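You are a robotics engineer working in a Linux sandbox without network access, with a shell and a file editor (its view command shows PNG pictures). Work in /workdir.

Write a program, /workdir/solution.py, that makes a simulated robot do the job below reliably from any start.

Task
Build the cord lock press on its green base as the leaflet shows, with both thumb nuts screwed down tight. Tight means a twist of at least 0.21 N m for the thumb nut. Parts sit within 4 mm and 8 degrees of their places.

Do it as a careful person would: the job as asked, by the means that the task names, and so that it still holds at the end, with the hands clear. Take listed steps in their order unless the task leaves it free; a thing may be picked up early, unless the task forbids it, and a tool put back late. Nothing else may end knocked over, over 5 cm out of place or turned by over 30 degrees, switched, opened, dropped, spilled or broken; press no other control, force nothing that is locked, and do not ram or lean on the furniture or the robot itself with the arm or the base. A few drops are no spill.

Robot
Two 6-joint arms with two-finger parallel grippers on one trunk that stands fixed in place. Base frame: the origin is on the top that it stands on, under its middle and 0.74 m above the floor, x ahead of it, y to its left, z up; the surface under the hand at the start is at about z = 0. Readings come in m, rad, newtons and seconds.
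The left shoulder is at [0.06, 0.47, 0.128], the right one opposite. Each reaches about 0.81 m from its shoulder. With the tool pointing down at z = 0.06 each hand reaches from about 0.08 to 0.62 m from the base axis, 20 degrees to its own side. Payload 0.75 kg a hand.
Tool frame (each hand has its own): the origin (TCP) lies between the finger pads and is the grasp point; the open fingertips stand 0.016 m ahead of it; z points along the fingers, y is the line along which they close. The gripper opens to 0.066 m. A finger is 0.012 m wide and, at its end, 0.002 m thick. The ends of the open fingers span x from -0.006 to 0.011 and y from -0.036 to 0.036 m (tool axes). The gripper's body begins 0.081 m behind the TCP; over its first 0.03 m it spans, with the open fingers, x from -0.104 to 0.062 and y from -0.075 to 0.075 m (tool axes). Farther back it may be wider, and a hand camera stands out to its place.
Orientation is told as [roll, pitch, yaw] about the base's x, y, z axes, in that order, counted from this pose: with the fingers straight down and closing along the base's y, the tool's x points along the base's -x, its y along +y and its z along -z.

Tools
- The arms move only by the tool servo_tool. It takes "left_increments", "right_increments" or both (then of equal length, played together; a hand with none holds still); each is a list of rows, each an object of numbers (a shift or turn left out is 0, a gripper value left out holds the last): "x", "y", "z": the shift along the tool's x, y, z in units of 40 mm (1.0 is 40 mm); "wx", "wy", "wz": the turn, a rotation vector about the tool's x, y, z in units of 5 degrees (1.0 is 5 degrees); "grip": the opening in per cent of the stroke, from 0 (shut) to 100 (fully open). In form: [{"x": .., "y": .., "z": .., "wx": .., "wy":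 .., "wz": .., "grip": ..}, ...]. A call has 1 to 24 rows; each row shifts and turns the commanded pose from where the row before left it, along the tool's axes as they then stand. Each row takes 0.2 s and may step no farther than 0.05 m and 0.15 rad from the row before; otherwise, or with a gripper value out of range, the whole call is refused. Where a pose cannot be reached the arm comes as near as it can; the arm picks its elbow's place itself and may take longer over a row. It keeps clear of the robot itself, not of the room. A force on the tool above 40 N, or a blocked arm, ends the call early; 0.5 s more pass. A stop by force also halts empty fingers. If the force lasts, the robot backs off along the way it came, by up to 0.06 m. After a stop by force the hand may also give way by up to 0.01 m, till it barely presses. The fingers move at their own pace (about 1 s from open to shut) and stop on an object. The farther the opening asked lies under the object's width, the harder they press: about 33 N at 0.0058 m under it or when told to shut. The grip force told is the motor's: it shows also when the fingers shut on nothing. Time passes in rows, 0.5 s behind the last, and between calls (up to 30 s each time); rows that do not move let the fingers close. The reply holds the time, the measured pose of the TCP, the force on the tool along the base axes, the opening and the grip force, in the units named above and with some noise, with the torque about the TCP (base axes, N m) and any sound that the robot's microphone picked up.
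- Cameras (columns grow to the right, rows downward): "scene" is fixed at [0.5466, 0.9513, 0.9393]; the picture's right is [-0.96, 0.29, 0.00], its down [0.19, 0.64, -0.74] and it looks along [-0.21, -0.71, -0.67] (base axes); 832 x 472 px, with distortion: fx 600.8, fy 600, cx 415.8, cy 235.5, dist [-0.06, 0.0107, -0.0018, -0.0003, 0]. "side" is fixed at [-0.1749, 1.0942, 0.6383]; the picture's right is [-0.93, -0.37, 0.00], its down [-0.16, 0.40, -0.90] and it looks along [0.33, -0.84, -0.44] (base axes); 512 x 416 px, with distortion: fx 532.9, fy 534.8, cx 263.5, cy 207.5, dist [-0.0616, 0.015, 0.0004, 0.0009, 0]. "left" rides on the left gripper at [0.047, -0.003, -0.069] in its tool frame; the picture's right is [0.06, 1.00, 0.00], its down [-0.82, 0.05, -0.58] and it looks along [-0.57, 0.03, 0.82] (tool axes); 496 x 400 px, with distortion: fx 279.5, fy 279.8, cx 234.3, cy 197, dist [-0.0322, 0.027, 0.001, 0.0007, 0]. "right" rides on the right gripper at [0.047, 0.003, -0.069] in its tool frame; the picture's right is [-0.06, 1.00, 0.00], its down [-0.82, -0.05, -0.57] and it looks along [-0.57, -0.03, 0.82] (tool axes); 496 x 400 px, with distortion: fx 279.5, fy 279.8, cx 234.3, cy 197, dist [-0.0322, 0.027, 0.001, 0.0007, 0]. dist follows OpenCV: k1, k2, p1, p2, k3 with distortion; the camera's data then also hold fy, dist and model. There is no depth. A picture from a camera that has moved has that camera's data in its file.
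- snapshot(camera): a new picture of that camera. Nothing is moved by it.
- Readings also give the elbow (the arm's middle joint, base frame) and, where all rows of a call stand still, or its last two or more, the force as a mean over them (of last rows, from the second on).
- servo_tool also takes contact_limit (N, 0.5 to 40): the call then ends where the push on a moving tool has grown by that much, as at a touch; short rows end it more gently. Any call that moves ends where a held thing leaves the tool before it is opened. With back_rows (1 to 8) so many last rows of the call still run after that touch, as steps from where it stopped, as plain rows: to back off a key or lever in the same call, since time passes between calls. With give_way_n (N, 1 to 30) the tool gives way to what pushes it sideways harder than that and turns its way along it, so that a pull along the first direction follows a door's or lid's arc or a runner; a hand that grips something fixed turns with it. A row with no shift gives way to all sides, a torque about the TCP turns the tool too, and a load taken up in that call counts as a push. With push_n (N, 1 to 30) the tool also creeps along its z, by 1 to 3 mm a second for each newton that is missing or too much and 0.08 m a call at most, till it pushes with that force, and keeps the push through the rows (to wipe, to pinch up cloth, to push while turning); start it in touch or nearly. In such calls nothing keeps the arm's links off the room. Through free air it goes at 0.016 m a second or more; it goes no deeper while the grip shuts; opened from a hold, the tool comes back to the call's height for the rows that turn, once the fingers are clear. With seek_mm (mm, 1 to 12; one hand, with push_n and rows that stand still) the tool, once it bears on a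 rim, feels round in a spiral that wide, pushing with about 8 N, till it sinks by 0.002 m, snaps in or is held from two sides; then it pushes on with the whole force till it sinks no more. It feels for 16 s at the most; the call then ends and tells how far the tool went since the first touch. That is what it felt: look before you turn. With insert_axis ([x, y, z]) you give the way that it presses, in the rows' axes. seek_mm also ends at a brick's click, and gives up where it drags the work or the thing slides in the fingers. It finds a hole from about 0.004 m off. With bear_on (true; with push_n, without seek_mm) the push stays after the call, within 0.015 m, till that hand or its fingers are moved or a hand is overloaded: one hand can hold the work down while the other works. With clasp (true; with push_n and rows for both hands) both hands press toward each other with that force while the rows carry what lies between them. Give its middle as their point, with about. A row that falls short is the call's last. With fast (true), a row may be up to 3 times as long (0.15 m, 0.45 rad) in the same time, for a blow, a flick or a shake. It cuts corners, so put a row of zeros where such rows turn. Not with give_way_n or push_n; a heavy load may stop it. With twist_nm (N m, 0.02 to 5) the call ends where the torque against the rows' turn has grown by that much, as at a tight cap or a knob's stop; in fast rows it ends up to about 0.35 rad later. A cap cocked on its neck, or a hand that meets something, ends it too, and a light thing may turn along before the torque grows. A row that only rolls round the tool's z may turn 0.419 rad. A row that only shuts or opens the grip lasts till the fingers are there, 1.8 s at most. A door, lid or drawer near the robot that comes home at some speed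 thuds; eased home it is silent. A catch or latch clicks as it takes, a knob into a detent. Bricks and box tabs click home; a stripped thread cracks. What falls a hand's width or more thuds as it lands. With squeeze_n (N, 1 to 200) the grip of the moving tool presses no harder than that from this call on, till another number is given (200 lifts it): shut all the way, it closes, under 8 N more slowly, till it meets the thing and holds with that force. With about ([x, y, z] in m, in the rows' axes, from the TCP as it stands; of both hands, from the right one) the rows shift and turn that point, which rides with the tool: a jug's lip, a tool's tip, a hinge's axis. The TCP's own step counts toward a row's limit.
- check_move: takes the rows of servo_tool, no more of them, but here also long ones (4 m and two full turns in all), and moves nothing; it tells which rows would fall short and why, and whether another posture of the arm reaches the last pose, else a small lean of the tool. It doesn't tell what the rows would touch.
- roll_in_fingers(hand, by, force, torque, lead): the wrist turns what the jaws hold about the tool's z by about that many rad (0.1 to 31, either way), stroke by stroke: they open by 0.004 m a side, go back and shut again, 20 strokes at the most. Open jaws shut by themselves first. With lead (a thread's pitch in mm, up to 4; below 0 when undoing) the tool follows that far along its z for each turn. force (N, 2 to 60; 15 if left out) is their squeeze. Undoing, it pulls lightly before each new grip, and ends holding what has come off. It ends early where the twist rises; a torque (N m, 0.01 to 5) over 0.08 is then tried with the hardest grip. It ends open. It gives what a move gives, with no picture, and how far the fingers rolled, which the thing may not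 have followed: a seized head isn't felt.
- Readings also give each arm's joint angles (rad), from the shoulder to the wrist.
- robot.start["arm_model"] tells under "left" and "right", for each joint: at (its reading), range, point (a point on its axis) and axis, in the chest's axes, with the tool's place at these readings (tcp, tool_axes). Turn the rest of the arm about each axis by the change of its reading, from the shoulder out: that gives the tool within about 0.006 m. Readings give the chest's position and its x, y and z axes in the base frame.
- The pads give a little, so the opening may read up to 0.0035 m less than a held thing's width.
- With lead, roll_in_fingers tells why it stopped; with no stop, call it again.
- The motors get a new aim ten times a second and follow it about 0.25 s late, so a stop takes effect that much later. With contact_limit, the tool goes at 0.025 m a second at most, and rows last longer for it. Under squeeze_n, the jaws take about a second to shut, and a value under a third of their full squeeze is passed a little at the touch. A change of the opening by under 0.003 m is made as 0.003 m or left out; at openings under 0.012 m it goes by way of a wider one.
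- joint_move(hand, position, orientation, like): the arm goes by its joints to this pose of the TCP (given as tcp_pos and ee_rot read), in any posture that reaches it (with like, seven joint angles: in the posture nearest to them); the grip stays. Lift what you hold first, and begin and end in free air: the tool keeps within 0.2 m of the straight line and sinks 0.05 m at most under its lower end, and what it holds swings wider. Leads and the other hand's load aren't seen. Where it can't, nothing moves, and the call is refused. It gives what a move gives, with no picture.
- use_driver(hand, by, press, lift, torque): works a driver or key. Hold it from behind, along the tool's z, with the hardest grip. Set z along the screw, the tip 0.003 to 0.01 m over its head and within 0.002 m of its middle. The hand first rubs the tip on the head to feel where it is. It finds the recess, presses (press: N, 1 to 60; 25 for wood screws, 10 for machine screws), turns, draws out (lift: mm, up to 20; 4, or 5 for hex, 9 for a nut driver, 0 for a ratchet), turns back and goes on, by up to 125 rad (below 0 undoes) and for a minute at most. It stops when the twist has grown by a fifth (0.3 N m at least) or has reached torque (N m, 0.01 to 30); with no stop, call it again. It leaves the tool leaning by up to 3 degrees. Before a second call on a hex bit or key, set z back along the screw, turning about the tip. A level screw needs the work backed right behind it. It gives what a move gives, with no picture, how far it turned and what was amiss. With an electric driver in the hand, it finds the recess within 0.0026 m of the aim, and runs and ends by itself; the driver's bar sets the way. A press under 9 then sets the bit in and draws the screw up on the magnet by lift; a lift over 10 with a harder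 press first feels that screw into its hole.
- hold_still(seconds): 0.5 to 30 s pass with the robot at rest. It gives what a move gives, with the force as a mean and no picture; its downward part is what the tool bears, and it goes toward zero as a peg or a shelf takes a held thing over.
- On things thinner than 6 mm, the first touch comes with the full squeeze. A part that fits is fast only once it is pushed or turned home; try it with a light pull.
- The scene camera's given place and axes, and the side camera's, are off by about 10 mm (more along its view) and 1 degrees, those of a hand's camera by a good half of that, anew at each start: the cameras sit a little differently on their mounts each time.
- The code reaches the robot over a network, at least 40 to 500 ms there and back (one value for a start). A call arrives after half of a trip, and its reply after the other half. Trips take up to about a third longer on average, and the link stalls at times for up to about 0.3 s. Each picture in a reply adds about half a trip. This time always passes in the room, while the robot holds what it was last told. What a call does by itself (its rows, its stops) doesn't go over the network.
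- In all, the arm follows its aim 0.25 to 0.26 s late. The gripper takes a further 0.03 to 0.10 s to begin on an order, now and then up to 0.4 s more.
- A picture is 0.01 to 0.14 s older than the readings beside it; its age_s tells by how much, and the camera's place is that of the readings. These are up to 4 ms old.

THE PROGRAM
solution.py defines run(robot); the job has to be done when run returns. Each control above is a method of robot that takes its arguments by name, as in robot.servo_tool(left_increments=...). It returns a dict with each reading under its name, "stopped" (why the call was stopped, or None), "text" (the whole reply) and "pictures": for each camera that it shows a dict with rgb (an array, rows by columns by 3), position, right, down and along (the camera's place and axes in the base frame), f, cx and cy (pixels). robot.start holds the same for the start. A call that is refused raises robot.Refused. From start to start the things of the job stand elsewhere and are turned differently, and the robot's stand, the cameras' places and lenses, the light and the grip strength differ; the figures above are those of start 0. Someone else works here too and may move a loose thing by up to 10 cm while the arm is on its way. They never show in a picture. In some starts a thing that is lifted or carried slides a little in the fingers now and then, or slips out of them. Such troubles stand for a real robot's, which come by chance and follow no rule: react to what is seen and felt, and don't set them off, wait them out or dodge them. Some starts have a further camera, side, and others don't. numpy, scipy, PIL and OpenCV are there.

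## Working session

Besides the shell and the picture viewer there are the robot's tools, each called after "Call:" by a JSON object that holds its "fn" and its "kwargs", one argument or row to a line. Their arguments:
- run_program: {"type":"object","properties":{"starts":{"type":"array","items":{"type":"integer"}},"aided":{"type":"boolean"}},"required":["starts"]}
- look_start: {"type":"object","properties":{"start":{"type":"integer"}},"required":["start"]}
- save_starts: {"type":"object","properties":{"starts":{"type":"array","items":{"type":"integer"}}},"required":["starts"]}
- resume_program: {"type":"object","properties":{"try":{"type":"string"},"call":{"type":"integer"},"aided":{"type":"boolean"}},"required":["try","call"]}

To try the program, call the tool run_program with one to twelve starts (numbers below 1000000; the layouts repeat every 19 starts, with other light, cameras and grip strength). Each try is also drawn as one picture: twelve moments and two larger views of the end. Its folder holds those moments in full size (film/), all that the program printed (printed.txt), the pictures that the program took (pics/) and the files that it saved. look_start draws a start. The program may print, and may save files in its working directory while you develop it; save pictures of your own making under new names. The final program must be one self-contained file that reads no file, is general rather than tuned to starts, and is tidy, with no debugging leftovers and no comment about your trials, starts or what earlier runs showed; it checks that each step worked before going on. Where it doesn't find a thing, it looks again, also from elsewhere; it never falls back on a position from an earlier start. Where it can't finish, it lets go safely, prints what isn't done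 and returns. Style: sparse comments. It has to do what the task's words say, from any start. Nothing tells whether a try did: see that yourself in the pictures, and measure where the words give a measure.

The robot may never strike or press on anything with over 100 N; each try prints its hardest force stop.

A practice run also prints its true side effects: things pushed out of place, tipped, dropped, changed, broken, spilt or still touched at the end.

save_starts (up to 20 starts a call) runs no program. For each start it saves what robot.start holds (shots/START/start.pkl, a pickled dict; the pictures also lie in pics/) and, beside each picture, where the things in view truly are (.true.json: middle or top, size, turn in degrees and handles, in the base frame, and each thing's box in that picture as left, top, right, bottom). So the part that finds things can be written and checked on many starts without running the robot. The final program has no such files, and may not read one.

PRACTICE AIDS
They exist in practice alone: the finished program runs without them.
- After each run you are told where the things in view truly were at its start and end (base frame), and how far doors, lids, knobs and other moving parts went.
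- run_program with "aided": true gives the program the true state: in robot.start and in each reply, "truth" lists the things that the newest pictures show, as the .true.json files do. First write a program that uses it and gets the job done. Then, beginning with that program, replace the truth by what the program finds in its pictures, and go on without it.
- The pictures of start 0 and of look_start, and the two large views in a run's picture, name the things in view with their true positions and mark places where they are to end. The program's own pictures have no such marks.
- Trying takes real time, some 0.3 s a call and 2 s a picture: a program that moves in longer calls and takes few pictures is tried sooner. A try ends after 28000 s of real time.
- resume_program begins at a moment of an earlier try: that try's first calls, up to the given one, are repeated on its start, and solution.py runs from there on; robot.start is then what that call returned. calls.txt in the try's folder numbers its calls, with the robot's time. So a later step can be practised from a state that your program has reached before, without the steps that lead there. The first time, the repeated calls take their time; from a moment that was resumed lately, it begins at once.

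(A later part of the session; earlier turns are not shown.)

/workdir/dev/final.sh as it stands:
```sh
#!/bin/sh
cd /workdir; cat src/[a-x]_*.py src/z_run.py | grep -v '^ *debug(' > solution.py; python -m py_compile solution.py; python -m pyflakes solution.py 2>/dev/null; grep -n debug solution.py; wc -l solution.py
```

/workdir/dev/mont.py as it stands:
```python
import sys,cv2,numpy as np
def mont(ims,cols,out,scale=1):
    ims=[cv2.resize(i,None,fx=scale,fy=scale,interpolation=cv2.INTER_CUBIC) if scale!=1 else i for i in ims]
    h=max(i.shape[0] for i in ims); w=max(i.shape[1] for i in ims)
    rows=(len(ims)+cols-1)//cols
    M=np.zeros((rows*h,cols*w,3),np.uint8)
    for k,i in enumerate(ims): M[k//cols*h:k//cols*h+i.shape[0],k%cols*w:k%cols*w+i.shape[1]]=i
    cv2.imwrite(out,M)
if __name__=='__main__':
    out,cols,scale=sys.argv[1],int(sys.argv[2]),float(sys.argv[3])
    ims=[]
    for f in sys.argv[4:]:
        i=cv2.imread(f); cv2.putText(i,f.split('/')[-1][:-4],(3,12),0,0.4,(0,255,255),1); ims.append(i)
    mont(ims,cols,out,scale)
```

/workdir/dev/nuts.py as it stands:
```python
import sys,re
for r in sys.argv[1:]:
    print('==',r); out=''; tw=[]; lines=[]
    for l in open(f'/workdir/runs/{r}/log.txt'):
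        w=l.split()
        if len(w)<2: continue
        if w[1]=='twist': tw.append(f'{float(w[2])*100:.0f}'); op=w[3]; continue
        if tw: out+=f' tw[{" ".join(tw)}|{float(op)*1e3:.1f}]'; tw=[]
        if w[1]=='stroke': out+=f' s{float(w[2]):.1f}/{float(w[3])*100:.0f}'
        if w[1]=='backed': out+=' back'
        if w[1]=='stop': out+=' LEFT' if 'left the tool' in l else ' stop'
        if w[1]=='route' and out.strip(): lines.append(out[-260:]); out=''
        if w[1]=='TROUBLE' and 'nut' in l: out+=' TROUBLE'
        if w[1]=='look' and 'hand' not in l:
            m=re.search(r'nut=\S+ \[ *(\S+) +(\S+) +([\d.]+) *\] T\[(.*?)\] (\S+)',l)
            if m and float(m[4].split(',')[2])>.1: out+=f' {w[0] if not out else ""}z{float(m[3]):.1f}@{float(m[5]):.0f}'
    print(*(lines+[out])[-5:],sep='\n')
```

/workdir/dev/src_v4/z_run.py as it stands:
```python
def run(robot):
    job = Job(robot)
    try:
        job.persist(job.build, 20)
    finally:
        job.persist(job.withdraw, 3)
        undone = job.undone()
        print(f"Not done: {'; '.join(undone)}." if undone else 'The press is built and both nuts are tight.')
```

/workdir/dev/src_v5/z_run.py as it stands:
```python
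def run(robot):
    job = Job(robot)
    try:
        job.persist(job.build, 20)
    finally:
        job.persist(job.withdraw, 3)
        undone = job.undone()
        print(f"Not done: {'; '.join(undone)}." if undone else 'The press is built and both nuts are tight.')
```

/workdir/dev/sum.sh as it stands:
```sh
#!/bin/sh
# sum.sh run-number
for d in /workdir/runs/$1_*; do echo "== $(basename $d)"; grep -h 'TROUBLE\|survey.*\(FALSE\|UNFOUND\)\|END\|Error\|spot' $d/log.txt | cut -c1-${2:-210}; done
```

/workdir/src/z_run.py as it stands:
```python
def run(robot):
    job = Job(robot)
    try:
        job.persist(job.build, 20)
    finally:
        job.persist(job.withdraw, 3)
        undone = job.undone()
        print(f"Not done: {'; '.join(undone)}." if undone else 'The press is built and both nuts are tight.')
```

Call:
{"fn": "run_program", "kwargs": {
  "starts": [101,102,89,91,93,94],
  "aided": true
}}

```text
start 101: the program ran to its end; ended at 1621 s after 1087 calls; force stops 0; side effects: none; picture: runs/028_start101/film.png
truly, at the start (base frame, m): press base middle [0.346, -0.038, 0.067], turned -86.0 degrees; press nest middle [0.139, 0.192, 0.013], turned 53.0 degrees; brass punch middle [0.227, -0.128, 0.019], turned -12.0 degrees; press nest middle [0.22, 0.089, 0.013], turned -164.0 degrees; brass punch middle [0.594, -0.249, 0.019], turned 68.0 degrees; press nest middle [0.353, 0.183, 0.013], turned 84.0 degrees; brass punch middle [0.288, -0.239, 0.019], turned -25.0 degrees; stop collar middle [0.437, 0.174, 0.01], turned -47.0 degrees; return spring middle [0.435, 0.014, 0.023], turned -22.0 degrees; stop collar middle [0.373, 0.1, 0.01], turned 145.0 degrees; return spring middle [0.272, 0.266, 0.023], turned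 170.0 degrees; punch plate middle [0.189, -0.006, 0.006], turned 15.0 degrees; palm bar middle [0.445, -0.135, 0.007], turned -100.0 degrees; thumb nut middle [0.2, -0.192, 0.007], turned -23.0 degrees; thumb nut middle [0.34, -0.348, 0.007], turned -19.0 degrees; punch holder middle [0.31, -0.17, 0.012], turned 0.0 degrees
truly, at the end (base frame, m): press base middle [0.346, -0.038, 0.067], turned -86.0 degrees; press nest middle [0.348, -0.074, 0.028], turned 165.0 degrees; brass punch middle [0.345, -0.003, 0.089], turned -39.0 degrees; press nest middle [0.347, -0.038, 0.028], turned -41.0 degrees; brass punch middle [0.348, -0.038, 0.089], turned 175.0 degrees; press nest middle [0.344, -0.002, 0.028], turned -3.0 degrees; brass punch middle [0.349, -0.074, 0.089], turned -112.0 degrees; stop collar middle [0.351, -0.111, 0.032], turned -37.0 degrees; return spring middle [0.351, -0.11, 0.064], turned -164.0 degrees; stop collar middle [0.342, 0.034, 0.032], turned 165.0 degrees; return spring middle [0.342, 0.035, 0.064], turned -170.0 degrees; punch plate middle [0.347, -0.038, 0.092], turned 94.0 degrees; palm bar middle [0.347, -0.039, 0.115], turned -86.0 degrees; thumb nut middle [0.342, 0.033, 0.129], turned 150.0 degrees; thumb nut middle [0.351, -0.11, 0.128], turned 165.0 degrees; large housing middle [0.245, 0.405, 0.018], turned -106.0 degrees
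Setback: the bar is not between the fingers.
Setback: the right arm stopped in row 1 (right hand): the held thing left the tool; the commanded pose is now the measured one.

start 102: the program ran to its end; ended at 1168 s after 879 calls; force stops 0; side effects: none; picture: runs/028_start102/film.png
truly, at the start (base frame, m): press base middle [0.345, -0.079, 0.067], turned -101.0 degrees; press nest middle [0.39, 0.063, 0.013], turned 29.0 degrees; brass punch middle [0.167, -0.153, 0.019], turned 82.0 degrees; press nest middle [0.492, 0.022, 0.013], turned 170.0 degrees; brass punch middle [0.392, -0.43, 0.019], turned 74.0 degrees; press nest middle [0.212, -0.086, 0.013], turned -28.0 degrees; brass punch middle [0.399, -0.219, 0.019], turned 68.0 degrees; stop collar middle [0.073, -0.04, 0.01], turned -131.0 degrees; return spring middle [0.443, 0.062, 0.023], turned -124.0 degrees; stop collar middle [0.475, 0.12, 0.01], turned 121.0 degrees; return spring middle [0.507, -0.214, 0.023], turned -112.0 degrees; punch plate middle [0.246, 0.042, 0.006], turned 89.0 degrees; palm bar middle [0.447, -0.1, 0.007], turned -93.0 degrees; thumb nut middle [0.445, -0.306, 0.007], turned -60.0 degrees; thumb nut middle [0.261, -0.384, 0.007], turned -34.0 degrees; punch holder middle [0.31, -0.27, 0.012], turned 0.0 degrees
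truly, at the end (base frame, m): press base middle [0.342, -0.079, 0.067], turned -99.0 degrees; press nest middle [0.336, -0.114, 0.028], turned -24.0 degrees; brass punch middle [0.348, -0.044, 0.089], turned 178.0 degrees; press nest middle [0.348, -0.043, 0.028], turned -155.0 degrees; brass punch middle [0.337, -0.115, 0.089], turned -175.0 degrees; press nest middle [0.343, -0.079, 0.028], turned 54.0 degrees; brass punch middle [0.343, -0.079, 0.089], turned 27.0 degrees; stop collar middle [0.331, -0.15, 0.032], turned 160.0 degrees; return spring middle [0.354, -0.008, 0.064], turned -122.0 degrees; stop collar middle [0.354, -0.008, 0.032], turned 81.0 degrees; return spring middle [0.331, -0.15, 0.064], turned 148.0 degrees; punch plate middle [0.343, -0.079, 0.092], turned 81.0 degrees; palm bar middle [0.343, -0.079, 0.115], turned 81.0 degrees; thumb nut middle [0.331, -0.15, 0.128], turned 107.0 degrees; thumb nut middle [0.354, -0.008, 0.129], turned -11.0 degrees; large housing middle [0.26, 0.39, 0.018], turned -85.0 degrees

start 89: the program ran to its end; ended at 1131 s after 882 calls; force stops 0; side effects: none; picture: runs/028_start89/film.png
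truly, at the start (base frame, m): press base middle [0.347, -0.124, 0.067], turned -87.0 degrees; press nest middle [0.295, 0.172, 0.013], turned 38.0 degrees; brass punch middle [0.298, 0.076, 0.019], turned -23.0 degrees; press nest middle [0.196, -0.217, 0.013], turned 90.0 degrees; brass punch middle [0.153, -0.233, 0.019], turned 131.0 degrees; press nest middle [0.355, 0.099, 0.013], turned -150.0 degrees; brass punch middle [0.353, 0.016, 0.019], turned 100.0 degrees; stop collar middle [0.402, 0.03, 0.01], turned -94.0 degrees; return spring middle [0.149, 0.007, 0.023], turned -104.0 degrees; stop collar middle [0.435, 0.123, 0.01], turned -33.0 degrees; return spring middle [0.444, -0.237, 0.023], turned -81.0 degrees; punch plate middle [0.165, -0.071, 0.006], turned -5.0 degrees; palm bar middle [0.459, -0.036, 0.007], turned -91.0 degrees; thumb nut middle [0.454, -0.423, 0.007], turned 118.0 degrees; thumb nut middle [0.18, -0.147, 0.007], turned 19.0 degrees; punch holder middle [0.31, -0.27, 0.012], turned 0.0 degrees
truly, at the end (base frame, m): press base middle [0.343, -0.123, 0.067], turned -85.0 degrees; press nest middle [0.346, -0.159, 0.028], turned -107.0 degrees; brass punch middle [0.343, -0.123, 0.089], turned -168.0 degrees; press nest middle [0.343, -0.124, 0.028], turned -57.0 degrees; brass punch middle [0.34, -0.087, 0.089], turned -86.0 degrees; press nest middle [0.34, -0.088, 0.028], turned -103.0 degrees; brass punch middle [0.346, -0.159, 0.089], turned -111.0 degrees; stop collar middle [0.349, -0.195, 0.032], turned -17.0 degrees; return spring middle [0.337, -0.05, 0.064], turned -62.0 degrees; stop collar middle [0.337, -0.052, 0.032], turned -28.0 degrees; return spring middle [0.35, -0.196, 0.064], turned 73.0 degrees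; punch plate middle [0.343, -0.123, 0.092], turned -85.0 degrees; palm bar middle [0.343, -0.124, 0.115], turned -85.0 degrees; thumb nut middle [0.337, -0.052, 0.129], turned 15.0 degrees; thumb nut middle [0.349, -0.195, 0.128], turned -77.0 degrees; large housing middle [0.26, 0.39, 0.018], turned -85.0 degrees

start 91: the program ran to its end; ended at 1569 s after 1075 calls; force stops 0; side effects: none; picture: runs/028_start91/film.png
truly, at the start (base frame, m): press base middle [0.348, 0.001, 0.067], turned -94.0 degrees; press nest middle [0.151, 0.122, 0.013], turned -99.0 degrees; brass punch middle [0.162, -0.004, 0.019], turned 172.0 degrees; press nest middle [0.17, 0.045, 0.013], turned -30.0 degrees; brass punch middle [0.243, 0.0, 0.019], turned 176.0 degrees; press nest middle [0.362, 0.153, 0.013], turned 103.0 degrees; brass punch middle [0.478, -0.311, 0.019], turned -148.0 degrees; stop collar middle [0.439, 0.076, 0.01], turned -85.0 degrees; return spring middle [0.49, 0.192, 0.023], turned -77.0 degrees; stop collar middle [0.313, 0.239, 0.01], turned -50.0 degrees; return spring middle [0.267, 0.223, 0.023], turned 10.0 degrees; punch plate middle [0.238, -0.309, 0.006], turned 130.0 degrees; palm bar middle [0.497, -0.045, 0.007], turned -89.0 degrees; thumb nut middle [0.215, -0.052, 0.007], turned 166.0 degrees; thumb nut middle [0.422, -0.132, 0.007], turned 136.0 degrees; punch holder middle [0.31, -0.17, 0.012], turned 0.0 degrees
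truly, at the end (base frame, m): press base middle [0.347, 0.001, 0.067], turned -94.0 degrees; press nest middle [0.347, 0.001, 0.028], turned 106.0 degrees; brass punch middle [0.345, -0.036, 0.089], turned 79.0 degrees; press nest middle [0.35, 0.037, 0.028], turned -30.0 degrees; brass punch middle [0.35, 0.036, 0.089], turned -114.0 degrees; press nest middle [0.345, -0.035, 0.028], turned 142.0 degrees; brass punch middle [0.348, 0.0, 0.089], turned 14.0 degrees; stop collar middle [0.342, -0.071, 0.032], turned -90.0 degrees; return spring middle [0.34, -0.071, 0.064], turned -89.0 degrees; stop collar middle [0.353, 0.072, 0.032], turned 20.0 degrees; return spring middle [0.353, 0.074, 0.064], turned 97.0 degrees; punch plate middle [0.347, 0.0, 0.092], turned 86.0 degrees; palm bar middle [0.347, 0.0, 0.115], turned -95.0 degrees; thumb nut middle [0.353, 0.073, 0.128], turned 121.0 degrees; thumb nut middle [0.342, -0.071, 0.129], turned -55.0 degrees; large housing middle [0.245, 0.405, 0.018], turned -106.0 degrees
Setback: the nest is not between the fingers.
Setback: the right arm stopped in row 5 (right hand): the held thing left the tool; the commanded pose is now the measured one.

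start 93: the program ran to its end; ended at 1422 s after 886 calls; force stops 0; side effects: none; picture: runs/028_start93/film.png
truly, at the start (base frame, m): press base middle [0.289, -0.071, 0.067], turned -91.0 degrees; press nest middle [0.129, 0.171, 0.013], turned -80.0 degrees; brass punch middle [0.1, -0.244, 0.019], turned -157.0 degrees; press nest middle [0.087, 0.056, 0.013], turned 130.0 degrees; brass punch middle [0.356, 0.059, 0.019], turned -31.0 degrees; press nest middle [0.404, -0.132, 0.013], turned 163.0 degrees; brass punch middle [0.472, -0.302, 0.019], turned 33.0 degrees; stop collar middle [0.295, 0.105, 0.01], turned 143.0 degrees; return spring middle [0.312, 0.213, 0.023], turned -6.0 degrees; stop collar middle [0.143, -0.02, 0.01], turned 144.0 degrees; return spring middle [0.137, 0.031, 0.023], turned 96.0 degrees; punch plate middle [0.201, -0.076, 0.006], turned -91.0 degrees; palm bar middle [0.312, -0.372, 0.007], turned 102.0 degrees; thumb nut middle [0.383, -0.276, 0.007], turned 73.0 degrees; thumb nut middle [0.141, -0.107, 0.007], turned -3.0 degrees; large spring middle [0.38, 0.475, 0.021], turned -90.0 degrees
truly, at the end (base frame, m): press base middle [0.288, -0.07, 0.067], turned -89.0 degrees; press nest middle [0.288, -0.106, 0.028], turned 26.0 degrees; brass punch middle [0.288, -0.07, 0.089], turned 159.0 degrees; press nest middle [0.288, -0.035, 0.028], turned 84.0 degrees; brass punch middle [0.288, -0.034, 0.089], turned -29.0 degrees; press nest middle [0.288, -0.07, 0.028], turned -49.0 degrees; brass punch middle [0.289, -0.106, 0.089], turned -133.0 degrees; stop collar middle [0.287, 0.002, 0.032], turned 69.0 degrees; return spring middle [0.288, 0.003, 0.064], turned 84.0 degrees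; stop collar middle [0.289, -0.143, 0.032], turned 85.0 degrees; return spring middle [0.289, -0.142, 0.064], turned -112.0 degrees; punch plate middle [0.288, -0.07, 0.092], turned 91.0 degrees; palm bar middle [0.288, -0.071, 0.115], turned 90.0 degrees; thumb nut middle [0.289, -0.142, 0.129], turned 33.0 degrees; thumb nut middle [0.287, 0.002, 0.129], turned -2.0 degrees; large housing middle [0.21, 0.44, 0.018], turned -85.0 degrees

start 94: the program ran to its end; ended at 1191 s after 901 calls; force stops 0; side effects: none; picture: runs/028_start94/film.png
truly, at the start (base frame, m): press base middle [0.3, -0.17, 0.067], turned -90.0 degrees; press nest middle [0.431, 0.079, 0.013], turned 178.0 degrees; brass punch middle [0.243, -0.388, 0.019], turned -84.0 degrees; press nest middle [0.314, 0.035, 0.013], turned -163.0 degrees; brass punch middle [0.195, -0.059, 0.019], turned -126.0 degrees; press nest middle [0.151, 0.124, 0.013], turned 142.0 degrees; brass punch middle [0.265, -0.014, 0.019], turned 83.0 degrees; stop collar middle [0.144, -0.028, 0.01], turned 71.0 degrees; return spring middle [0.414, 0.018, 0.023], turned 84.0 degrees; stop collar middle [0.349, 0.139, 0.01], turned 152.0 degrees; return spring middle [0.216, -0.121, 0.023], turned 113.0 degrees; punch plate middle [0.127, -0.187, 0.006], turned 117.0 degrees; palm bar middle [0.404, -0.134, 0.007], turned -78.0 degrees; thumb nut middle [0.444, -0.414, 0.007], turned -56.0 degrees; thumb nut middle [0.329, -0.42, 0.007], turned 145.0 degrees; large plunger middle [0.44, 0.193, 0.023], turned -90.0 degrees
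truly, at the end (base frame, m): press base middle [0.299, -0.17, 0.067], turned -90.0 degrees; press nest middle [0.3, -0.134, 0.028], turned -137.0 degrees; brass punch middle [0.299, -0.171, 0.089], turned 7.0 degrees; press nest middle [0.299, -0.17, 0.028], turned 62.0 degrees; brass punch middle [0.299, -0.207, 0.089], turned 144.0 degrees; press nest middle [0.3, -0.206, 0.028], turned 36.0 degrees; brass punch middle [0.299, -0.135, 0.089], turned 23.0 degrees; stop collar middle [0.3, -0.242, 0.032], turned 27.0 degrees; return spring middle [0.299, -0.096, 0.064], turned -67.0 degrees; stop collar middle [0.299, -0.098, 0.032], turned 48.0 degrees; return spring middle [0.3, -0.244, 0.064], turned 36.0 degrees; punch plate middle [0.299, -0.171, 0.092], turned 90.0 degrees; palm bar middle [0.3, -0.17, 0.115], turned -90.0 degrees; thumb nut middle [0.299, -0.098, 0.129], turned 41.0 degrees; thumb nut middle [0.3, -0.242, 0.129], turned 54.0 degrees; large spring middle [0.38, 0.375, 0.021], turned -90.0 degrees
```

```bash
cd /workdir; dev/final.sh; dev/sum.sh 028 170; python dev/nuts.py 028_start101 028_start102 028_start89 028_start91 028_start93 028_start94 | cut -c1-270
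```

```text
2078 solution.py
== 028_start101
[510] TROUBLE the bar is not between the fingers
[572] TROUBLE the right arm stopped in row 1 (right hand): the held thing left the tool; the commanded pose is now the measured one
[775] spot [ 0.19 -0.07] 0
[1087] END 14 [np.True_, np.True_] troubles 2 t=1621 real=2571 cpu=218
== 028_start102
[879] END 14 [np.True_, np.True_] troubles 0 t=1168 real=2065 cpu=127
== 028_start89
[882] END 14 [np.True_, np.True_] troubles 0 t=1131 real=2093 cpu=132
== 028_start91
[50] TROUBLE the nest is not between the fingers
[464] TROUBLE the right arm stopped in row 5 (right hand): the held thing left the tool; the commanded pose is now the measured one
[1075] END 14 [np.True_, np.True_] troubles 2 t=1569 real=2579 cpu=291
== 028_start93
[886] END 14 [np.True_, np.True_] troubles 0 t=1422 real=2323 cpu=127
== 028_start94
[901] END 14 [np.True_, np.True_] troubles 0 t=1190 real=2045 cpu=129
== 028_start101
 [874]z122.9@-161 z122.9@-161 s4.8/12 z122.0@-78 s4.8/7 z121.0@9 s4.2/25 z120.4@128 back z120.5@152 back z120.7@178 back
 [958]z122.9@-27 z122.4@-27 s2.1/26 z122.1@-149 tw[20 15 10 17 22 26 23 27 27 25 26 30 27 32 31 33|25.9] z121.9@180 tw[18 20 30 36 41 41 41 43|25.9]
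 [1020]z120.7@-157 z121.2@-157 s0.6/29 z121.2@169 tw[26 26 28 20 20 10 8 25 32 29 35 36 35 42|25.9]
 [1060]z121.9@168 z120.5@168 tw[36 29 26 25 18 13 22 40 47|25.9]

== 028_start102
 [681]z123.3@-177 z123.3@-177 s4.8/12 z122.3@-85 s4.8/17 z121.1@1 s1.2/26 z121.1@-57 back z121.5@-30 back z121.3@-3 back
 [761]z123.2@-161 z123.1@-161 s4.8/15 z122.0@-76 s3.0/30 z121.7@122 tw[33 35 28 27 27 20 21 14 15 27 33 32 20 40 47|26.0]
 [819]z121.0@23 z121.2@23 stop s0.3/-22 z121.1@11 tw[32 33 31 33 32 33 34 32 42|26.0]
 [855]z121.1@108 z121.3@108 tw[28 37 46|26.4]

== 028_start89
 [689]z123.7@-145 z122.3@-145 s4.8/11 z121.4@-58 s4.8/10 z120.5@25 s1.1/31 z120.3@-34 back z120.5@-25 back z120.7@0 back
 [758]z123.6@-12 z123.1@-12 s4.8/11 z122.4@83 s2.1/26 z121.8@-38 tw[21 22 24 24 33 27 30 34 30 31 36 34 36 41|25.7]
 [815]z120.8@26 z121.0@26 stop s0.1/-22 z120.7@23 tw[31 40 39 34 34 25 25 18 15 14 24 35 44|25.7]
 [858]z122.3@-75 z121.7@-75 tw[22 33 43|25.7]

== 028_start91
 [879]z123.4@-120 z123.6@-120 s4.8/10 z122.7@-36 s4.8/13 z121.6@52 s4.8/17 z120.6@136 s1.2/38 z120.6@69 back z120.7@85 back z120.9@112 back
 [966]z123.8@-79 z123.5@-79 s4.8/11 z122.6@6 s1.2/44 z122.2@-51 tw[44|26.4]
 [1015]z120.8@138 z121.0@138 stop s0.1/-29 z120.9@136 tw[35 39 35 32 27 22 18 12 3 29 37 40 38 45|25.8]
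 [1055]z122.3@-53 z122.3@-53 tw[50|26.0]

== 028_start93
 [694]z123.6@-91 z123.8@-91 s4.8/12 z122.3@-6 s4.8/6 z121.7@87 s2.4/23 z120.7@-50 back z120.8@-32 back z120.5@-7 back
 [772]z123.3@28 z123.0@28 s4.8/11 z121.9@114 s1.1/23 z121.7@58 tw[26 25 31 28 30 34 34 39 41|26.6]
 [824]z120.6@19 z120.7@19 stop s0.5/-30 z120.3@14 tw[35 35 36 38 39 43|26.6]
 [859]z121.8@34 z121.8@34 tw[25 18 10 13 27 49|25.9]

== 028_start94
 [725]z123.7@-64 z123.7@-64 s4.8/12 z122.9@27 s4.8/14 z121.8@113 s2.4/34 z121.2@-15 back z121.4@11 back z121.4@38 back
 [805]z122.5@155 z122.3@155 s1.2/24 z121.9@87 tw[28 26 29 30 25 34 28 22 31 36 38 33 37 23 17 15|26.6]
 [847]z121.4@64 z121.2@64 stop s0.2/-30 z121.3@51 tw[38 38 39 42|25.8]
 [876]z122.0@55 z121.8@55 tw[23 22 22 13 18 34 41|25.8]
```

```bash
cd /workdir; grep -B7 "not between" runs/028_start101/log.txt runs/028_start91/log.txt -h | cut -c1-220; grep -A60 "held thing left" runs/028_start101/log.txt runs/028_start91/log.txt -h | grep -E "FOUND|survey|pick" | cut -c1-200 | head -8; python dev/mont.py /tmp/m.png 2 0.75 runs/028_start101/ov/0510.jpg runs/028_start91/ov/0050.jpg
```

```text
[502] SEATED punch [ 0.1  -0.38 -1.    4.69 12.83 -0.  ] 0.95
[502] CHECKPOINT t=712 real=1059 mem=252
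[502] pick right bar [ 0.45 -0.14] 0 20 0.034
[502] route right 3 0.0
[504] look bar=True [ 447.   -135.69    0.09] 80.2 T[0.445, -0.135, 0.007] -100.0 0 missing: []
[507]   trim n=1 [1.   0.2  2.07]
[510] look bar=False [ 446.97 -135.73    0.09] 80.2 T[0.463, -0.213, 0.007] -99.0 0 missing: ['bar', 'drawing on the leaflet']
[510] TROUBLE the bar is not between the fingers
--
[42] CHECKPOINT t=56 real=216 mem=257
[42] pick left nest [0.17 0.04] 0 0 0.0258
[42] route right 1 0.0
[43] route left 1 0.0
[45] look nest=True [173.94  44.94  -0.27] T[0.17, 0.045, 0.013] -30.0 0 missing: []
[47]   trim n=0 [ 1.11 -0.21  4.59]
[50] look nest=False [173.96  44.86  -0.27] T[0.251, 0.044, 0.013] -26.0 0 missing: ['nest']
[50] TROUBLE the nest is not between the fingers
[620] FOUND bar 0.99 0.0 [ 461.91 -212.77    7.01] rest 0 [-0.  0.  1.] ([0.462, -0.213, 0.007], -103.0, 0)
[620] survey 17 clutter 1279
[620] pick right bar [ 0.46 -0.21] 0 0 0.034
[655] pick right nut [ 0.34 -0.35] 0 0 0.0272
[521] FOUND punch 0.85 0.0 [ 481.71 -308.6    19.02] rest 0 [-0.  0.  1.] ([0.476, -0.31, 0.019], -147.0, 0)
[521] survey 17 clutter 1515
[521] pick left punch [0.25 0.  ] 0 0 0.0178
```

View /tmp/m.png

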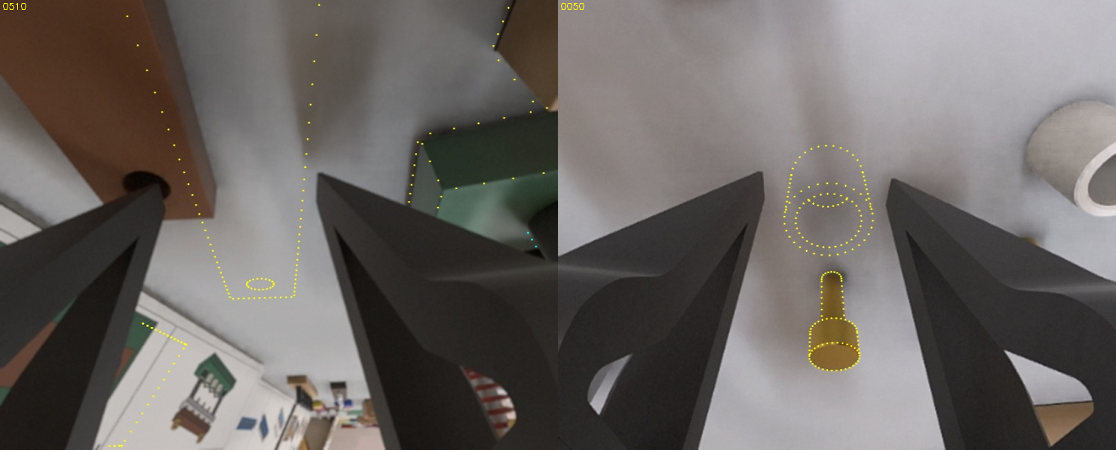

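```bash
cd /workdir; cp solution.py dev/final_v2.py; rm -rf dev/src_v6; cp -r src dev/src_v6; grep -c debug solution.py
```

```text
0
```

Call:
{"fn": "run_program", "kwargs": {
  "starts": [108,109,110,111,112,113,114,115]
}}

```text
start 108: the program ran to its end; ended at 1270 s after 992 calls; force stops 0; side effects: none; picture: runs/029_start108/film.png
truly, at the start (base frame, m): press base middle [0.347, -0.124, 0.067], turned -87.0 degrees; press nest middle [0.295, 0.172, 0.013], turned 38.0 degrees; brass punch middle [0.298, 0.076, 0.019], turned -23.0 degrees; press nest middle [0.196, -0.217, 0.013], turned 90.0 degrees; brass punch middle [0.153, -0.233, 0.019], turned 131.0 degrees; press nest middle [0.355, 0.099, 0.013], turned -150.0 degrees; brass punch middle [0.353, 0.016, 0.019], turned 100.0 degrees; stop collar middle [0.402, 0.03, 0.01], turned -94.0 degrees; return spring middle [0.149, 0.007, 0.023], turned -104.0 degrees; stop collar middle [0.435, 0.123, 0.01], turned -33.0 degrees; return spring middle [0.444, -0.237, 0.023], turned -81.0 degrees; punch plate middle [0.165, -0.071, 0.006], turned -5.0 degrees; palm bar middle [0.459, -0.036, 0.007], turned -91.0 degrees; thumb nut middle [0.454, -0.423, 0.007], turned 118.0 degrees; thumb nut middle [0.18, -0.147, 0.007], turned 19.0 degrees; punch holder middle [0.31, -0.27, 0.012], turned 0.0 degrees
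truly, at the end (base frame, m): press base middle [0.337, -0.125, 0.067], turned -80.0 degrees; press nest middle [0.343, -0.16, 0.028], turned -101.0 degrees; brass punch middle [0.336, -0.126, 0.089], turned 3.0 degrees; press nest middle [0.336, -0.126, 0.028], turned 38.0 degrees; brass punch middle [0.343, -0.161, 0.089], turned 83.0 degrees; press nest middle [0.33, -0.09, 0.028], turned -142.0 degrees; brass punch middle [0.329, -0.09, 0.089], turned -100.0 degrees; stop collar middle [0.35, -0.196, 0.032], turned -115.0 degrees; return spring middle [0.323, -0.054, 0.064], turned -58.0 degrees; stop collar middle [0.323, -0.055, 0.032], turned -19.0 degrees; return spring middle [0.349, -0.197, 0.064], turned 79.0 degrees; punch plate middle [0.336, -0.126, 0.092], turned -79.0 degrees; palm bar middle [0.337, -0.125, 0.115], turned -80.0 degrees; thumb nut middle [0.324, -0.055, 0.129], turned -14.0 degrees; thumb nut middle [0.35, -0.196, 0.128], turned -88.0 degrees; large housing middle [0.26, 0.39, 0.018], turned -85.0 degrees
The press is built and both nuts are tight.

start 109: the program ran to its end; ended at 1422 s after 928 calls; force stops 0; side effects: none; picture: runs/029_start109/film.png
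truly, at the start (base frame, m): press base middle [0.299, -0.127, 0.067], turned -90.0 degrees; press nest middle [0.376, 0.155, 0.013], turned -140.0 degrees; brass punch middle [0.394, -0.295, 0.019], turned 141.0 degrees; press nest middle [0.386, -0.244, 0.013], turned -130.0 degrees; brass punch middle [0.155, -0.216, 0.019], turned 134.0 degrees; press nest middle [0.423, 0.101, 0.013], turned -166.0 degrees; brass punch middle [0.144, -0.274, 0.019], turned -68.0 degrees; stop collar middle [0.237, 0.007, 0.01], turned 37.0 degrees; return spring middle [0.365, 0.037, 0.023], turned -147.0 degrees; stop collar middle [0.199, -0.19, 0.01], turned 124.0 degrees; return spring middle [0.287, 0.07, 0.023], turned -10.0 degrees; punch plate middle [0.124, -0.089, 0.006], turned 2.0 degrees; palm bar middle [0.451, -0.13, 0.007], turned -93.0 degrees; thumb nut middle [0.091, -0.178, 0.007], turned -106.0 degrees; thumb nut middle [0.255, -0.349, 0.007], turned -95.0 degrees; large spring middle [0.38, 0.425, 0.021], turned -90.0 degrees
truly, at the end (base frame, m): press base middle [0.298, -0.127, 0.067], turned -90.0 degrees; press nest middle [0.299, -0.163, 0.028], turned 158.0 degrees; brass punch middle [0.299, -0.091, 0.089], turned 170.0 degrees; press nest middle [0.298, -0.126, 0.028], turned 63.0 degrees; brass punch middle [0.299, -0.164, 0.089], turned -62.0 degrees; press nest middle [0.298, -0.091, 0.028], turned -120.0 degrees; brass punch middle [0.298, -0.128, 0.089], turned -175.0 degrees; stop collar middle [0.298, -0.055, 0.032], turned -9.0 degrees; return spring middle [0.298, -0.2, 0.064], turned -87.0 degrees; stop collar middle [0.299, -0.199, 0.032], turned -176.0 degrees; return spring middle [0.298, -0.054, 0.064], turned 67.0 degrees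; punch plate middle [0.299, -0.127, 0.092], turned -90.0 degrees; palm bar middle [0.299, -0.127, 0.115], turned 90.0 degrees; thumb nut middle [0.299, -0.199, 0.128], turned 69.0 degrees; thumb nut middle [0.298, -0.055, 0.129], turned -14.0 degrees; large spring middle [0.38, 0.425, 0.021], turned -90.0 degrees
Setback: the right arm stopped in row 1 (right hand): the held thing left the tool; the commanded pose is now the measured one.
The press is built and both nuts are tight.

start 110: the program ran to its end; ended at 1383 s after 926 calls; force stops 0; side effects: none; picture: runs/029_start110/film.png
truly, at the start (base frame, m): press base middle [0.348, 0.001, 0.067], turned -94.0 degrees; press nest middle [0.151, 0.122, 0.013], turned -99.0 degrees; brass punch middle [0.162, -0.004, 0.019], turned 172.0 degrees; press nest middle [0.17, 0.045, 0.013], turned -30.0 degrees; brass punch middle [0.243, 0.0, 0.019], turned 176.0 degrees; press nest middle [0.362, 0.153, 0.013], turned 103.0 degrees; brass punch middle [0.478, -0.311, 0.019], turned -148.0 degrees; stop collar middle [0.439, 0.076, 0.01], turned -85.0 degrees; return spring middle [0.49, 0.192, 0.023], turned -77.0 degrees; stop collar middle [0.313, 0.239, 0.01], turned -50.0 degrees; return spring middle [0.267, 0.223, 0.023], turned 10.0 degrees; punch plate middle [0.238, -0.309, 0.006], turned 130.0 degrees; palm bar middle [0.497, -0.045, 0.007], turned -89.0 degrees; thumb nut middle [0.215, -0.052, 0.007], turned 166.0 degrees; thumb nut middle [0.422, -0.132, 0.007], turned 136.0 degrees; punch holder middle [0.31, -0.17, 0.012], turned 0.0 degrees
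truly, at the end (base frame, m): press base middle [0.347, 0.001, 0.067], turned -95.0 degrees; press nest middle [0.35, 0.037, 0.028], turned -33.0 degrees; brass punch middle [0.348, -0.001, 0.089], turned -86.0 degrees; press nest middle [0.348, 0.001, 0.028], turned -66.0 degrees; brass punch middle [0.35, 0.036, 0.089], turned -115.0 degrees; press nest middle [0.344, -0.035, 0.028], turned 144.0 degrees; brass punch middle [0.344, -0.036, 0.089], turned 58.0 degrees; stop collar middle [0.341, -0.071, 0.032], turned -90.0 degrees; return spring middle [0.34, -0.07, 0.064], turned -88.0 degrees; stop collar middle [0.353, 0.072, 0.032], turned 19.0 degrees; return spring middle [0.352, 0.074, 0.064], turned 109.0 degrees; punch plate middle [0.347, 0.0, 0.092], turned 85.0 degrees; palm bar middle [0.347, 0.001, 0.115], turned -95.0 degrees; thumb nut middle [0.353, 0.072, 0.129], turned 137.0 degrees; thumb nut middle [0.341, -0.071, 0.129], turned -69.0 degrees; large housing middle [0.245, 0.405, 0.018], turned -106.0 degrees
The press is built and both nuts are tight.

start 111: the program ran to its end; ended at 1463 s after 1046 calls; force stops 0; side effects: none; picture: runs/029_start111/film.png
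truly, at the start (base frame, m): press base middle [0.331, 0.032, 0.067], turned -97.0 degrees; press nest middle [0.166, 0.295, 0.013], turned 144.0 degrees; brass punch middle [0.406, -0.108, 0.019], turned 173.0 degrees; press nest middle [0.112, -0.112, 0.013], turned -32.0 degrees; brass punch middle [0.172, -0.043, 0.019], turned 170.0 degrees; press nest middle [0.279, 0.338, 0.013], turned -12.0 degrees; brass punch middle [0.301, -0.231, 0.019], turned 161.0 degrees; stop collar middle [0.439, 0.198, 0.01], turned -110.0 degrees; return spring middle [0.227, 0.066, 0.023], turned -95.0 degrees; stop collar middle [0.404, 0.278, 0.01], turned -55.0 degrees; return spring middle [0.365, -0.114, 0.023], turned 26.0 degrees; punch plate middle [0.158, 0.165, 0.006], turned 38.0 degrees; palm bar middle [0.443, 0.038, 0.007], turned -88.0 degrees; thumb nut middle [0.406, -0.186, 0.007], turned -20.0 degrees; thumb nut middle [0.244, -0.197, 0.007], turned -120.0 degrees; punch holder middle [0.26, -0.12, 0.012], turned 0.0 degrees
truly, at the end (base frame, m): press base middle [0.328, 0.03, 0.067], turned -96.0 degrees; press nest middle [0.332, 0.065, 0.028], turned 32.0 degrees; brass punch middle [0.328, 0.03, 0.089], turned 16.0 degrees; press nest middle [0.324, -0.005, 0.028], turned 6.0 degrees; brass punch middle [0.325, -0.005, 0.089], turned 73.0 degrees; press nest middle [0.328, 0.03, 0.028], turned 13.0 degrees; brass punch middle [0.332, 0.066, 0.089], turned 19.0 degrees; stop collar middle [0.321, -0.041, 0.032], turned 124.0 degrees; return spring middle [0.321, -0.043, 0.064], turned 168.0 degrees; stop collar middle [0.337, 0.102, 0.032], turned -169.0 degrees; return spring middle [0.336, 0.1, 0.064], turned -121.0 degrees; punch plate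 middle [0.328, 0.03, 0.092], turned 83.0 degrees; palm bar middle [0.328, 0.03, 0.115], turned -97.0 degrees; thumb nut middle [0.32, -0.042, 0.129], turned -77.0 degrees; thumb nut middle [0.336, 0.102, 0.129], turned 124.0 degrees; large housing middle [0.22, 0.385, 0.018], turned -82.0 degrees
Setback: the nest is not between the fingers.
The press is built and both nuts are tight.

start 112: the program ran to its end; ended at 1305 s after 911 calls; force stops 0; side effects: none; picture: runs/029_start112/film.png
truly, at the start (base frame, m): press base middle [0.289, -0.071, 0.067], turned -91.0 degrees; press nest middle [0.129, 0.171, 0.013], turned -80.0 degrees; brass punch middle [0.1, -0.244, 0.019], turned -157.0 degrees; press nest middle [0.087, 0.056, 0.013], turned 130.0 degrees; brass punch middle [0.356, 0.059, 0.019], turned -31.0 degrees; press nest middle [0.404, -0.132, 0.013], turned 163.0 degrees; brass punch middle [0.472, -0.302, 0.019], turned 33.0 degrees; stop collar middle [0.295, 0.105, 0.01], turned 143.0 degrees; return spring middle [0.312, 0.213, 0.023], turned -6.0 degrees; stop collar middle [0.143, -0.02, 0.01], turned 144.0 degrees; return spring middle [0.137, 0.031, 0.023], turned 96.0 degrees; punch plate middle [0.201, -0.076, 0.006], turned -91.0 degrees; palm bar middle [0.312, -0.372, 0.007], turned 102.0 degrees; thumb nut middle [0.383, -0.276, 0.007], turned 73.0 degrees; thumb nut middle [0.141, -0.107, 0.007], turned -3.0 degrees; large spring middle [0.38, 0.475, 0.021], turned -90.0 degrees
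truly, at the end (base frame, m): press base middle [0.289, -0.071, 0.067], turned -91.0 degrees; press nest middle [0.288, -0.107, 0.028], turned 26.0 degrees; brass punch middle [0.289, -0.072, 0.089], turned -163.0 degrees; press nest middle [0.289, -0.072, 0.028], turned -96.0 degrees; brass punch middle [0.289, -0.036, 0.089], turned 15.0 degrees; press nest middle [0.29, -0.036, 0.028], turned -74.0 degrees; brass punch middle [0.288, -0.108, 0.089], turned 31.0 degrees; stop collar middle [0.29, 0.0, 0.032], turned 67.0 degrees; return spring middle [0.29, 0.002, 0.064], turned 82.0 degrees; stop collar middle [0.287, -0.144, 0.032], turned 88.0 degrees; return spring middle [0.288, -0.145, 0.064], turned -114.0 degrees; punch plate middle [0.289, -0.072, 0.092], turned 89.0 degrees; palm bar middle [0.289, -0.072, 0.115], turned -92.0 degrees; thumb nut middle [0.288, -0.143, 0.129], turned 45.0 degrees; thumb nut middle [0.29, 0.001, 0.128], turned -25.0 degrees; large housing middle [0.21, 0.44, 0.018], turned -85.0 degrees
Setback: the nest is not where it was.
The press is built and both nuts are tight.

start 113: the program ran to its end; ended at 2846 s after 1793 calls; force stops 9, the hardest at 52 N; side effects: none; picture: runs/029_start113/film.png
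truly, at the start (base frame, m): press base middle [0.3, -0.17, 0.067], turned -90.0 degrees; press nest middle [0.431, 0.079, 0.013], turned 178.0 degrees; brass punch middle [0.243, -0.388, 0.019], turned -84.0 degrees; press nest middle [0.314, 0.035, 0.013], turned -163.0 degrees; brass punch middle [0.195, -0.059, 0.019], turned -126.0 degrees; press nest middle [0.151, 0.124, 0.013], turned 142.0 degrees; brass punch middle [0.265, -0.014, 0.019], turned 83.0 degrees; stop collar middle [0.144, -0.028, 0.01], turned 71.0 degrees; return spring middle [0.414, 0.018, 0.023], turned 84.0 degrees; stop collar middle [0.349, 0.139, 0.01], turned 152.0 degrees; return spring middle [0.216, -0.121, 0.023], turned 113.0 degrees; punch plate middle [0.127, -0.187, 0.006], turned 117.0 degrees; palm bar middle [0.404, -0.134, 0.007], turned -78.0 degrees; thumb nut middle [0.444, -0.414, 0.007], turned -56.0 degrees; thumb nut middle [0.329, -0.42, 0.007], turned 145.0 degrees; punch holder middle [0.26, -0.32, 0.012], turned 0.0 degrees
truly, at the end (base frame, m): press base middle [0.301, -0.17, 0.067], turned -90.0 degrees; press nest middle [0.301, -0.135, 0.028], turned -138.0 degrees; press nest middle [0.301, -0.17, 0.028], turned -28.0 degrees; brass punch middle [0.301, -0.171, 0.089], turned -117.0 degrees; press nest middle [0.3, -0.206, 0.028], turned 34.0 degrees; brass punch middle [0.302, -0.206, 0.089], turned 161.0 degrees; stop collar middle [0.301, -0.242, 0.032], turned 30.0 degrees; return spring middle [0.302, -0.098, 0.064], turned -67.0 degrees; stop collar middle [0.301, -0.098, 0.032], turned 52.0 degrees; return spring middle [0.3, -0.244, 0.064], turned -126.0 degrees; punch plate middle [0.301, -0.17, 0.092], turned 90.0 degrees; palm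 bar middle [0.301, -0.17, 0.115], turned -90.0 degrees; thumb nut middle [0.301, -0.242, 0.128], turned -72.0 degrees; thumb nut middle [0.301, -0.098, 0.129], turned 22.0 degrees; large spring middle [0.38, 0.375, 0.021], turned -90.0 degrees; large housing middle [0.21, 0.34, 0.018], turned -85.0 degrees
Setback: the right arm stopped in row 5 (right hand): the held thing left the tool; the commanded pose is now the measured one.
Setback: the right arm stopped in row 5 (right hand): the held thing left the tool; the commanded pose is now the measured one.
Setback: the fingers did not close on the punch.
Setback: the right arm stopped in row 4 (right hand): the force on the tool passed its limit at 40 N (the readings are from after the stop); the commanded pose is now the measured one.
Setback: the right arm stopped in row 4 (right hand): the force on the tool passed its limit at 40 N (the readings are from after the stop); the commanded pose is now the measured one.
Setback: the right arm stopped in row 4 (right hand): the force on the tool passed its limit at 42 N (the readings are from after the stop); the commanded pose is now the measured one.
Setback: the right arm stopped in row 3 (right hand): the force on the tool passed its limit at 46 N (the readings are from after the stop); the commanded pose is now the measured one.
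Setback: the right arm stopped in row 4 (right hand): the force on the tool passed its limit at 51 N (the readings are from after the stop); the commanded pose is now the measured one.
Setback: the fingers did not close on the punch.
Setback: the right arm stopped in row 3 (right hand): the force on the tool passed its limit at 52 N (the readings are from after the stop); the commanded pose is now the measured one.
Setback: the right arm stopped in row 4 (right hand): the force on the tool passed its limit at 52 N (the readings are from after the stop); the commanded pose is now the measured one.
Setback: the right arm stopped in row 4 (right hand): the force on the tool passed its limit at 51 N (the readings are from after the stop); the commanded pose is now the measured one.
Setback: the right arm stopped in row 2 (right hand): the force on the tool passed its limit at 40 N (the readings are from after the stop); the commanded pose is now the measured one.
Setback: the right arm stopped in row 5 (right hand): the held thing left the tool; the commanded pose is now the measured one.
The press is built and both nuts are tight.

start 114: the program ran to its end; ended at 1651 s after 918 calls; force stops 0; side effects: none; picture: runs/029_start114/film.png
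truly, at the start (base frame, m): press base middle [0.314, 0.015, 0.067], turned 82.0 degrees; press nest middle [0.29, 0.317, 0.013], turned 5.0 degrees; brass punch middle [0.397, -0.107, 0.019], turned -34.0 degrees; press nest middle [0.205, 0.026, 0.013], turned 68.0 degrees; brass punch middle [0.078, -0.098, 0.019], turned 150.0 degrees; press nest middle [0.407, 0.315, 0.013], turned -178.0 degrees; brass punch middle [0.522, -0.236, 0.019], turned -180.0 degrees; stop collar middle [0.392, 0.2, 0.01], turned 31.0 degrees; return spring middle [0.291, 0.146, 0.023], turned -51.0 degrees; stop collar middle [0.215, 0.231, 0.01], turned 116.0 degrees; return spring middle [0.322, 0.23, 0.023], turned 3.0 degrees; punch plate middle [0.151, 0.105, 0.006], turned 179.0 degrees; palm bar middle [0.414, 0.059, 0.007], turned -87.0 degrees; thumb nut middle [0.269, -0.138, 0.007], turned -151.0 degrees; thumb nut middle [0.332, -0.223, 0.007], turned -16.0 degrees; punch holder middle [0.154, -0.107, 0.012], turned -17.0 degrees
truly, at the end (base frame, m): press base middle [0.314, 0.015, 0.067], turned 82.0 degrees; brass punch middle [0.313, 0.015, 0.089], turned 64.0 degrees; press nest middle [0.314, 0.015, 0.028], turned -72.0 degrees; press nest middle [0.309, -0.021, 0.028], turned 55.0 degrees; brass punch middle [0.308, -0.021, 0.089], turned 19.0 degrees; stop collar middle [0.304, -0.056, 0.032], turned -154.0 degrees; return spring middle [0.303, -0.055, 0.064], turned 14.0 degrees; stop collar middle [0.324, 0.087, 0.032], turned 138.0 degrees; return spring middle [0.324, 0.088, 0.064], turned 92.0 degrees; punch plate middle [0.314, 0.016, 0.092], turned 82.0 degrees; palm bar middle [0.314, 0.015, 0.115], turned -98.0 degrees; thumb nut middle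 [0.323, 0.086, 0.129], turned -108.0 degrees; thumb nut middle [0.304, -0.056, 0.129], turned 170.0 degrees; large housing middle [0.22, 0.385, 0.018], turned -82.0 degrees; large housing middle [0.195, 0.455, 0.018], turned -106.0 degrees; large spring middle [0.38, 0.483, 0.021], turned -90.0 degrees
The press is built and both nuts are tight.

start 115: the program ran to its end; ended at 1601 s after 1046 calls; force stops 0; side effects: none; picture: runs/029_start115/film.png
truly, at the start (base frame, m): press base middle [0.331, -0.028, 0.067], turned -98.0 degrees; press nest middle [0.219, 0.263, 0.013], turned 17.0 degrees; brass punch middle [0.457, -0.217, 0.019], turned -144.0 degrees; press nest middle [0.41, 0.232, 0.013], turned 16.0 degrees; brass punch middle [0.397, -0.327, 0.019], turned 95.0 degrees; press nest middle [0.426, 0.33, 0.013], turned -10.0 degrees; brass punch middle [0.188, 0.1, 0.019], turned -157.0 degrees; stop collar middle [0.095, 0.11, 0.01], turned -167.0 degrees; return spring middle [0.383, 0.144, 0.023], turned -113.0 degrees; stop collar middle [0.311, 0.121, 0.01], turned -175.0 degrees; return spring middle [0.164, 0.032, 0.023], turned 121.0 degrees; punch plate middle [0.234, 0.002, 0.006], turned -89.0 degrees; palm bar middle [0.447, -0.035, 0.007], turned -91.0 degrees; thumb nut middle [0.404, -0.228, 0.007], turned 99.0 degrees; thumb nut middle [0.302, -0.257, 0.007], turned -100.0 degrees; punch holder middle [0.31, -0.17, 0.012], turned 0.0 degrees
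truly, at the end (base frame, m): press base middle [0.33, -0.027, 0.067], turned -97.0 degrees; press nest middle [0.326, -0.063, 0.028], turned 85.0 degrees; brass punch middle [0.33, -0.026, 0.089], turned -3.0 degrees; press nest middle [0.335, 0.008, 0.028], turned -102.0 degrees; brass punch middle [0.326, -0.063, 0.089], turned -62.0 degrees; press nest middle [0.33, -0.027, 0.028], turned 29.0 degrees; brass punch middle [0.335, 0.009, 0.089], turned -72.0 degrees; stop collar middle [0.339, 0.044, 0.032], turned -144.0 degrees; return spring middle [0.341, 0.045, 0.064], turned -44.0 degrees; stop collar middle [0.322, -0.099, 0.032], turned -106.0 degrees; return spring middle [0.321, -0.1, 0.064], turned -28.0 degrees; punch plate middle [0.331, -0.027, 0.092], turned -97.0 degrees; palm bar middle [0.331, -0.028, 0.115], turned -97.0 degrees; thumb nut middle [0.321, -0.099, 0.128], turned -129.0 degrees; thumb nut middle [0.34, 0.044, 0.129], turned 82.0 degrees; large housing middle [0.245, 0.405, 0.018], turned -106.0 degrees
Setback: the nest is not where it was.
The press is built and both nuts are tight.
```

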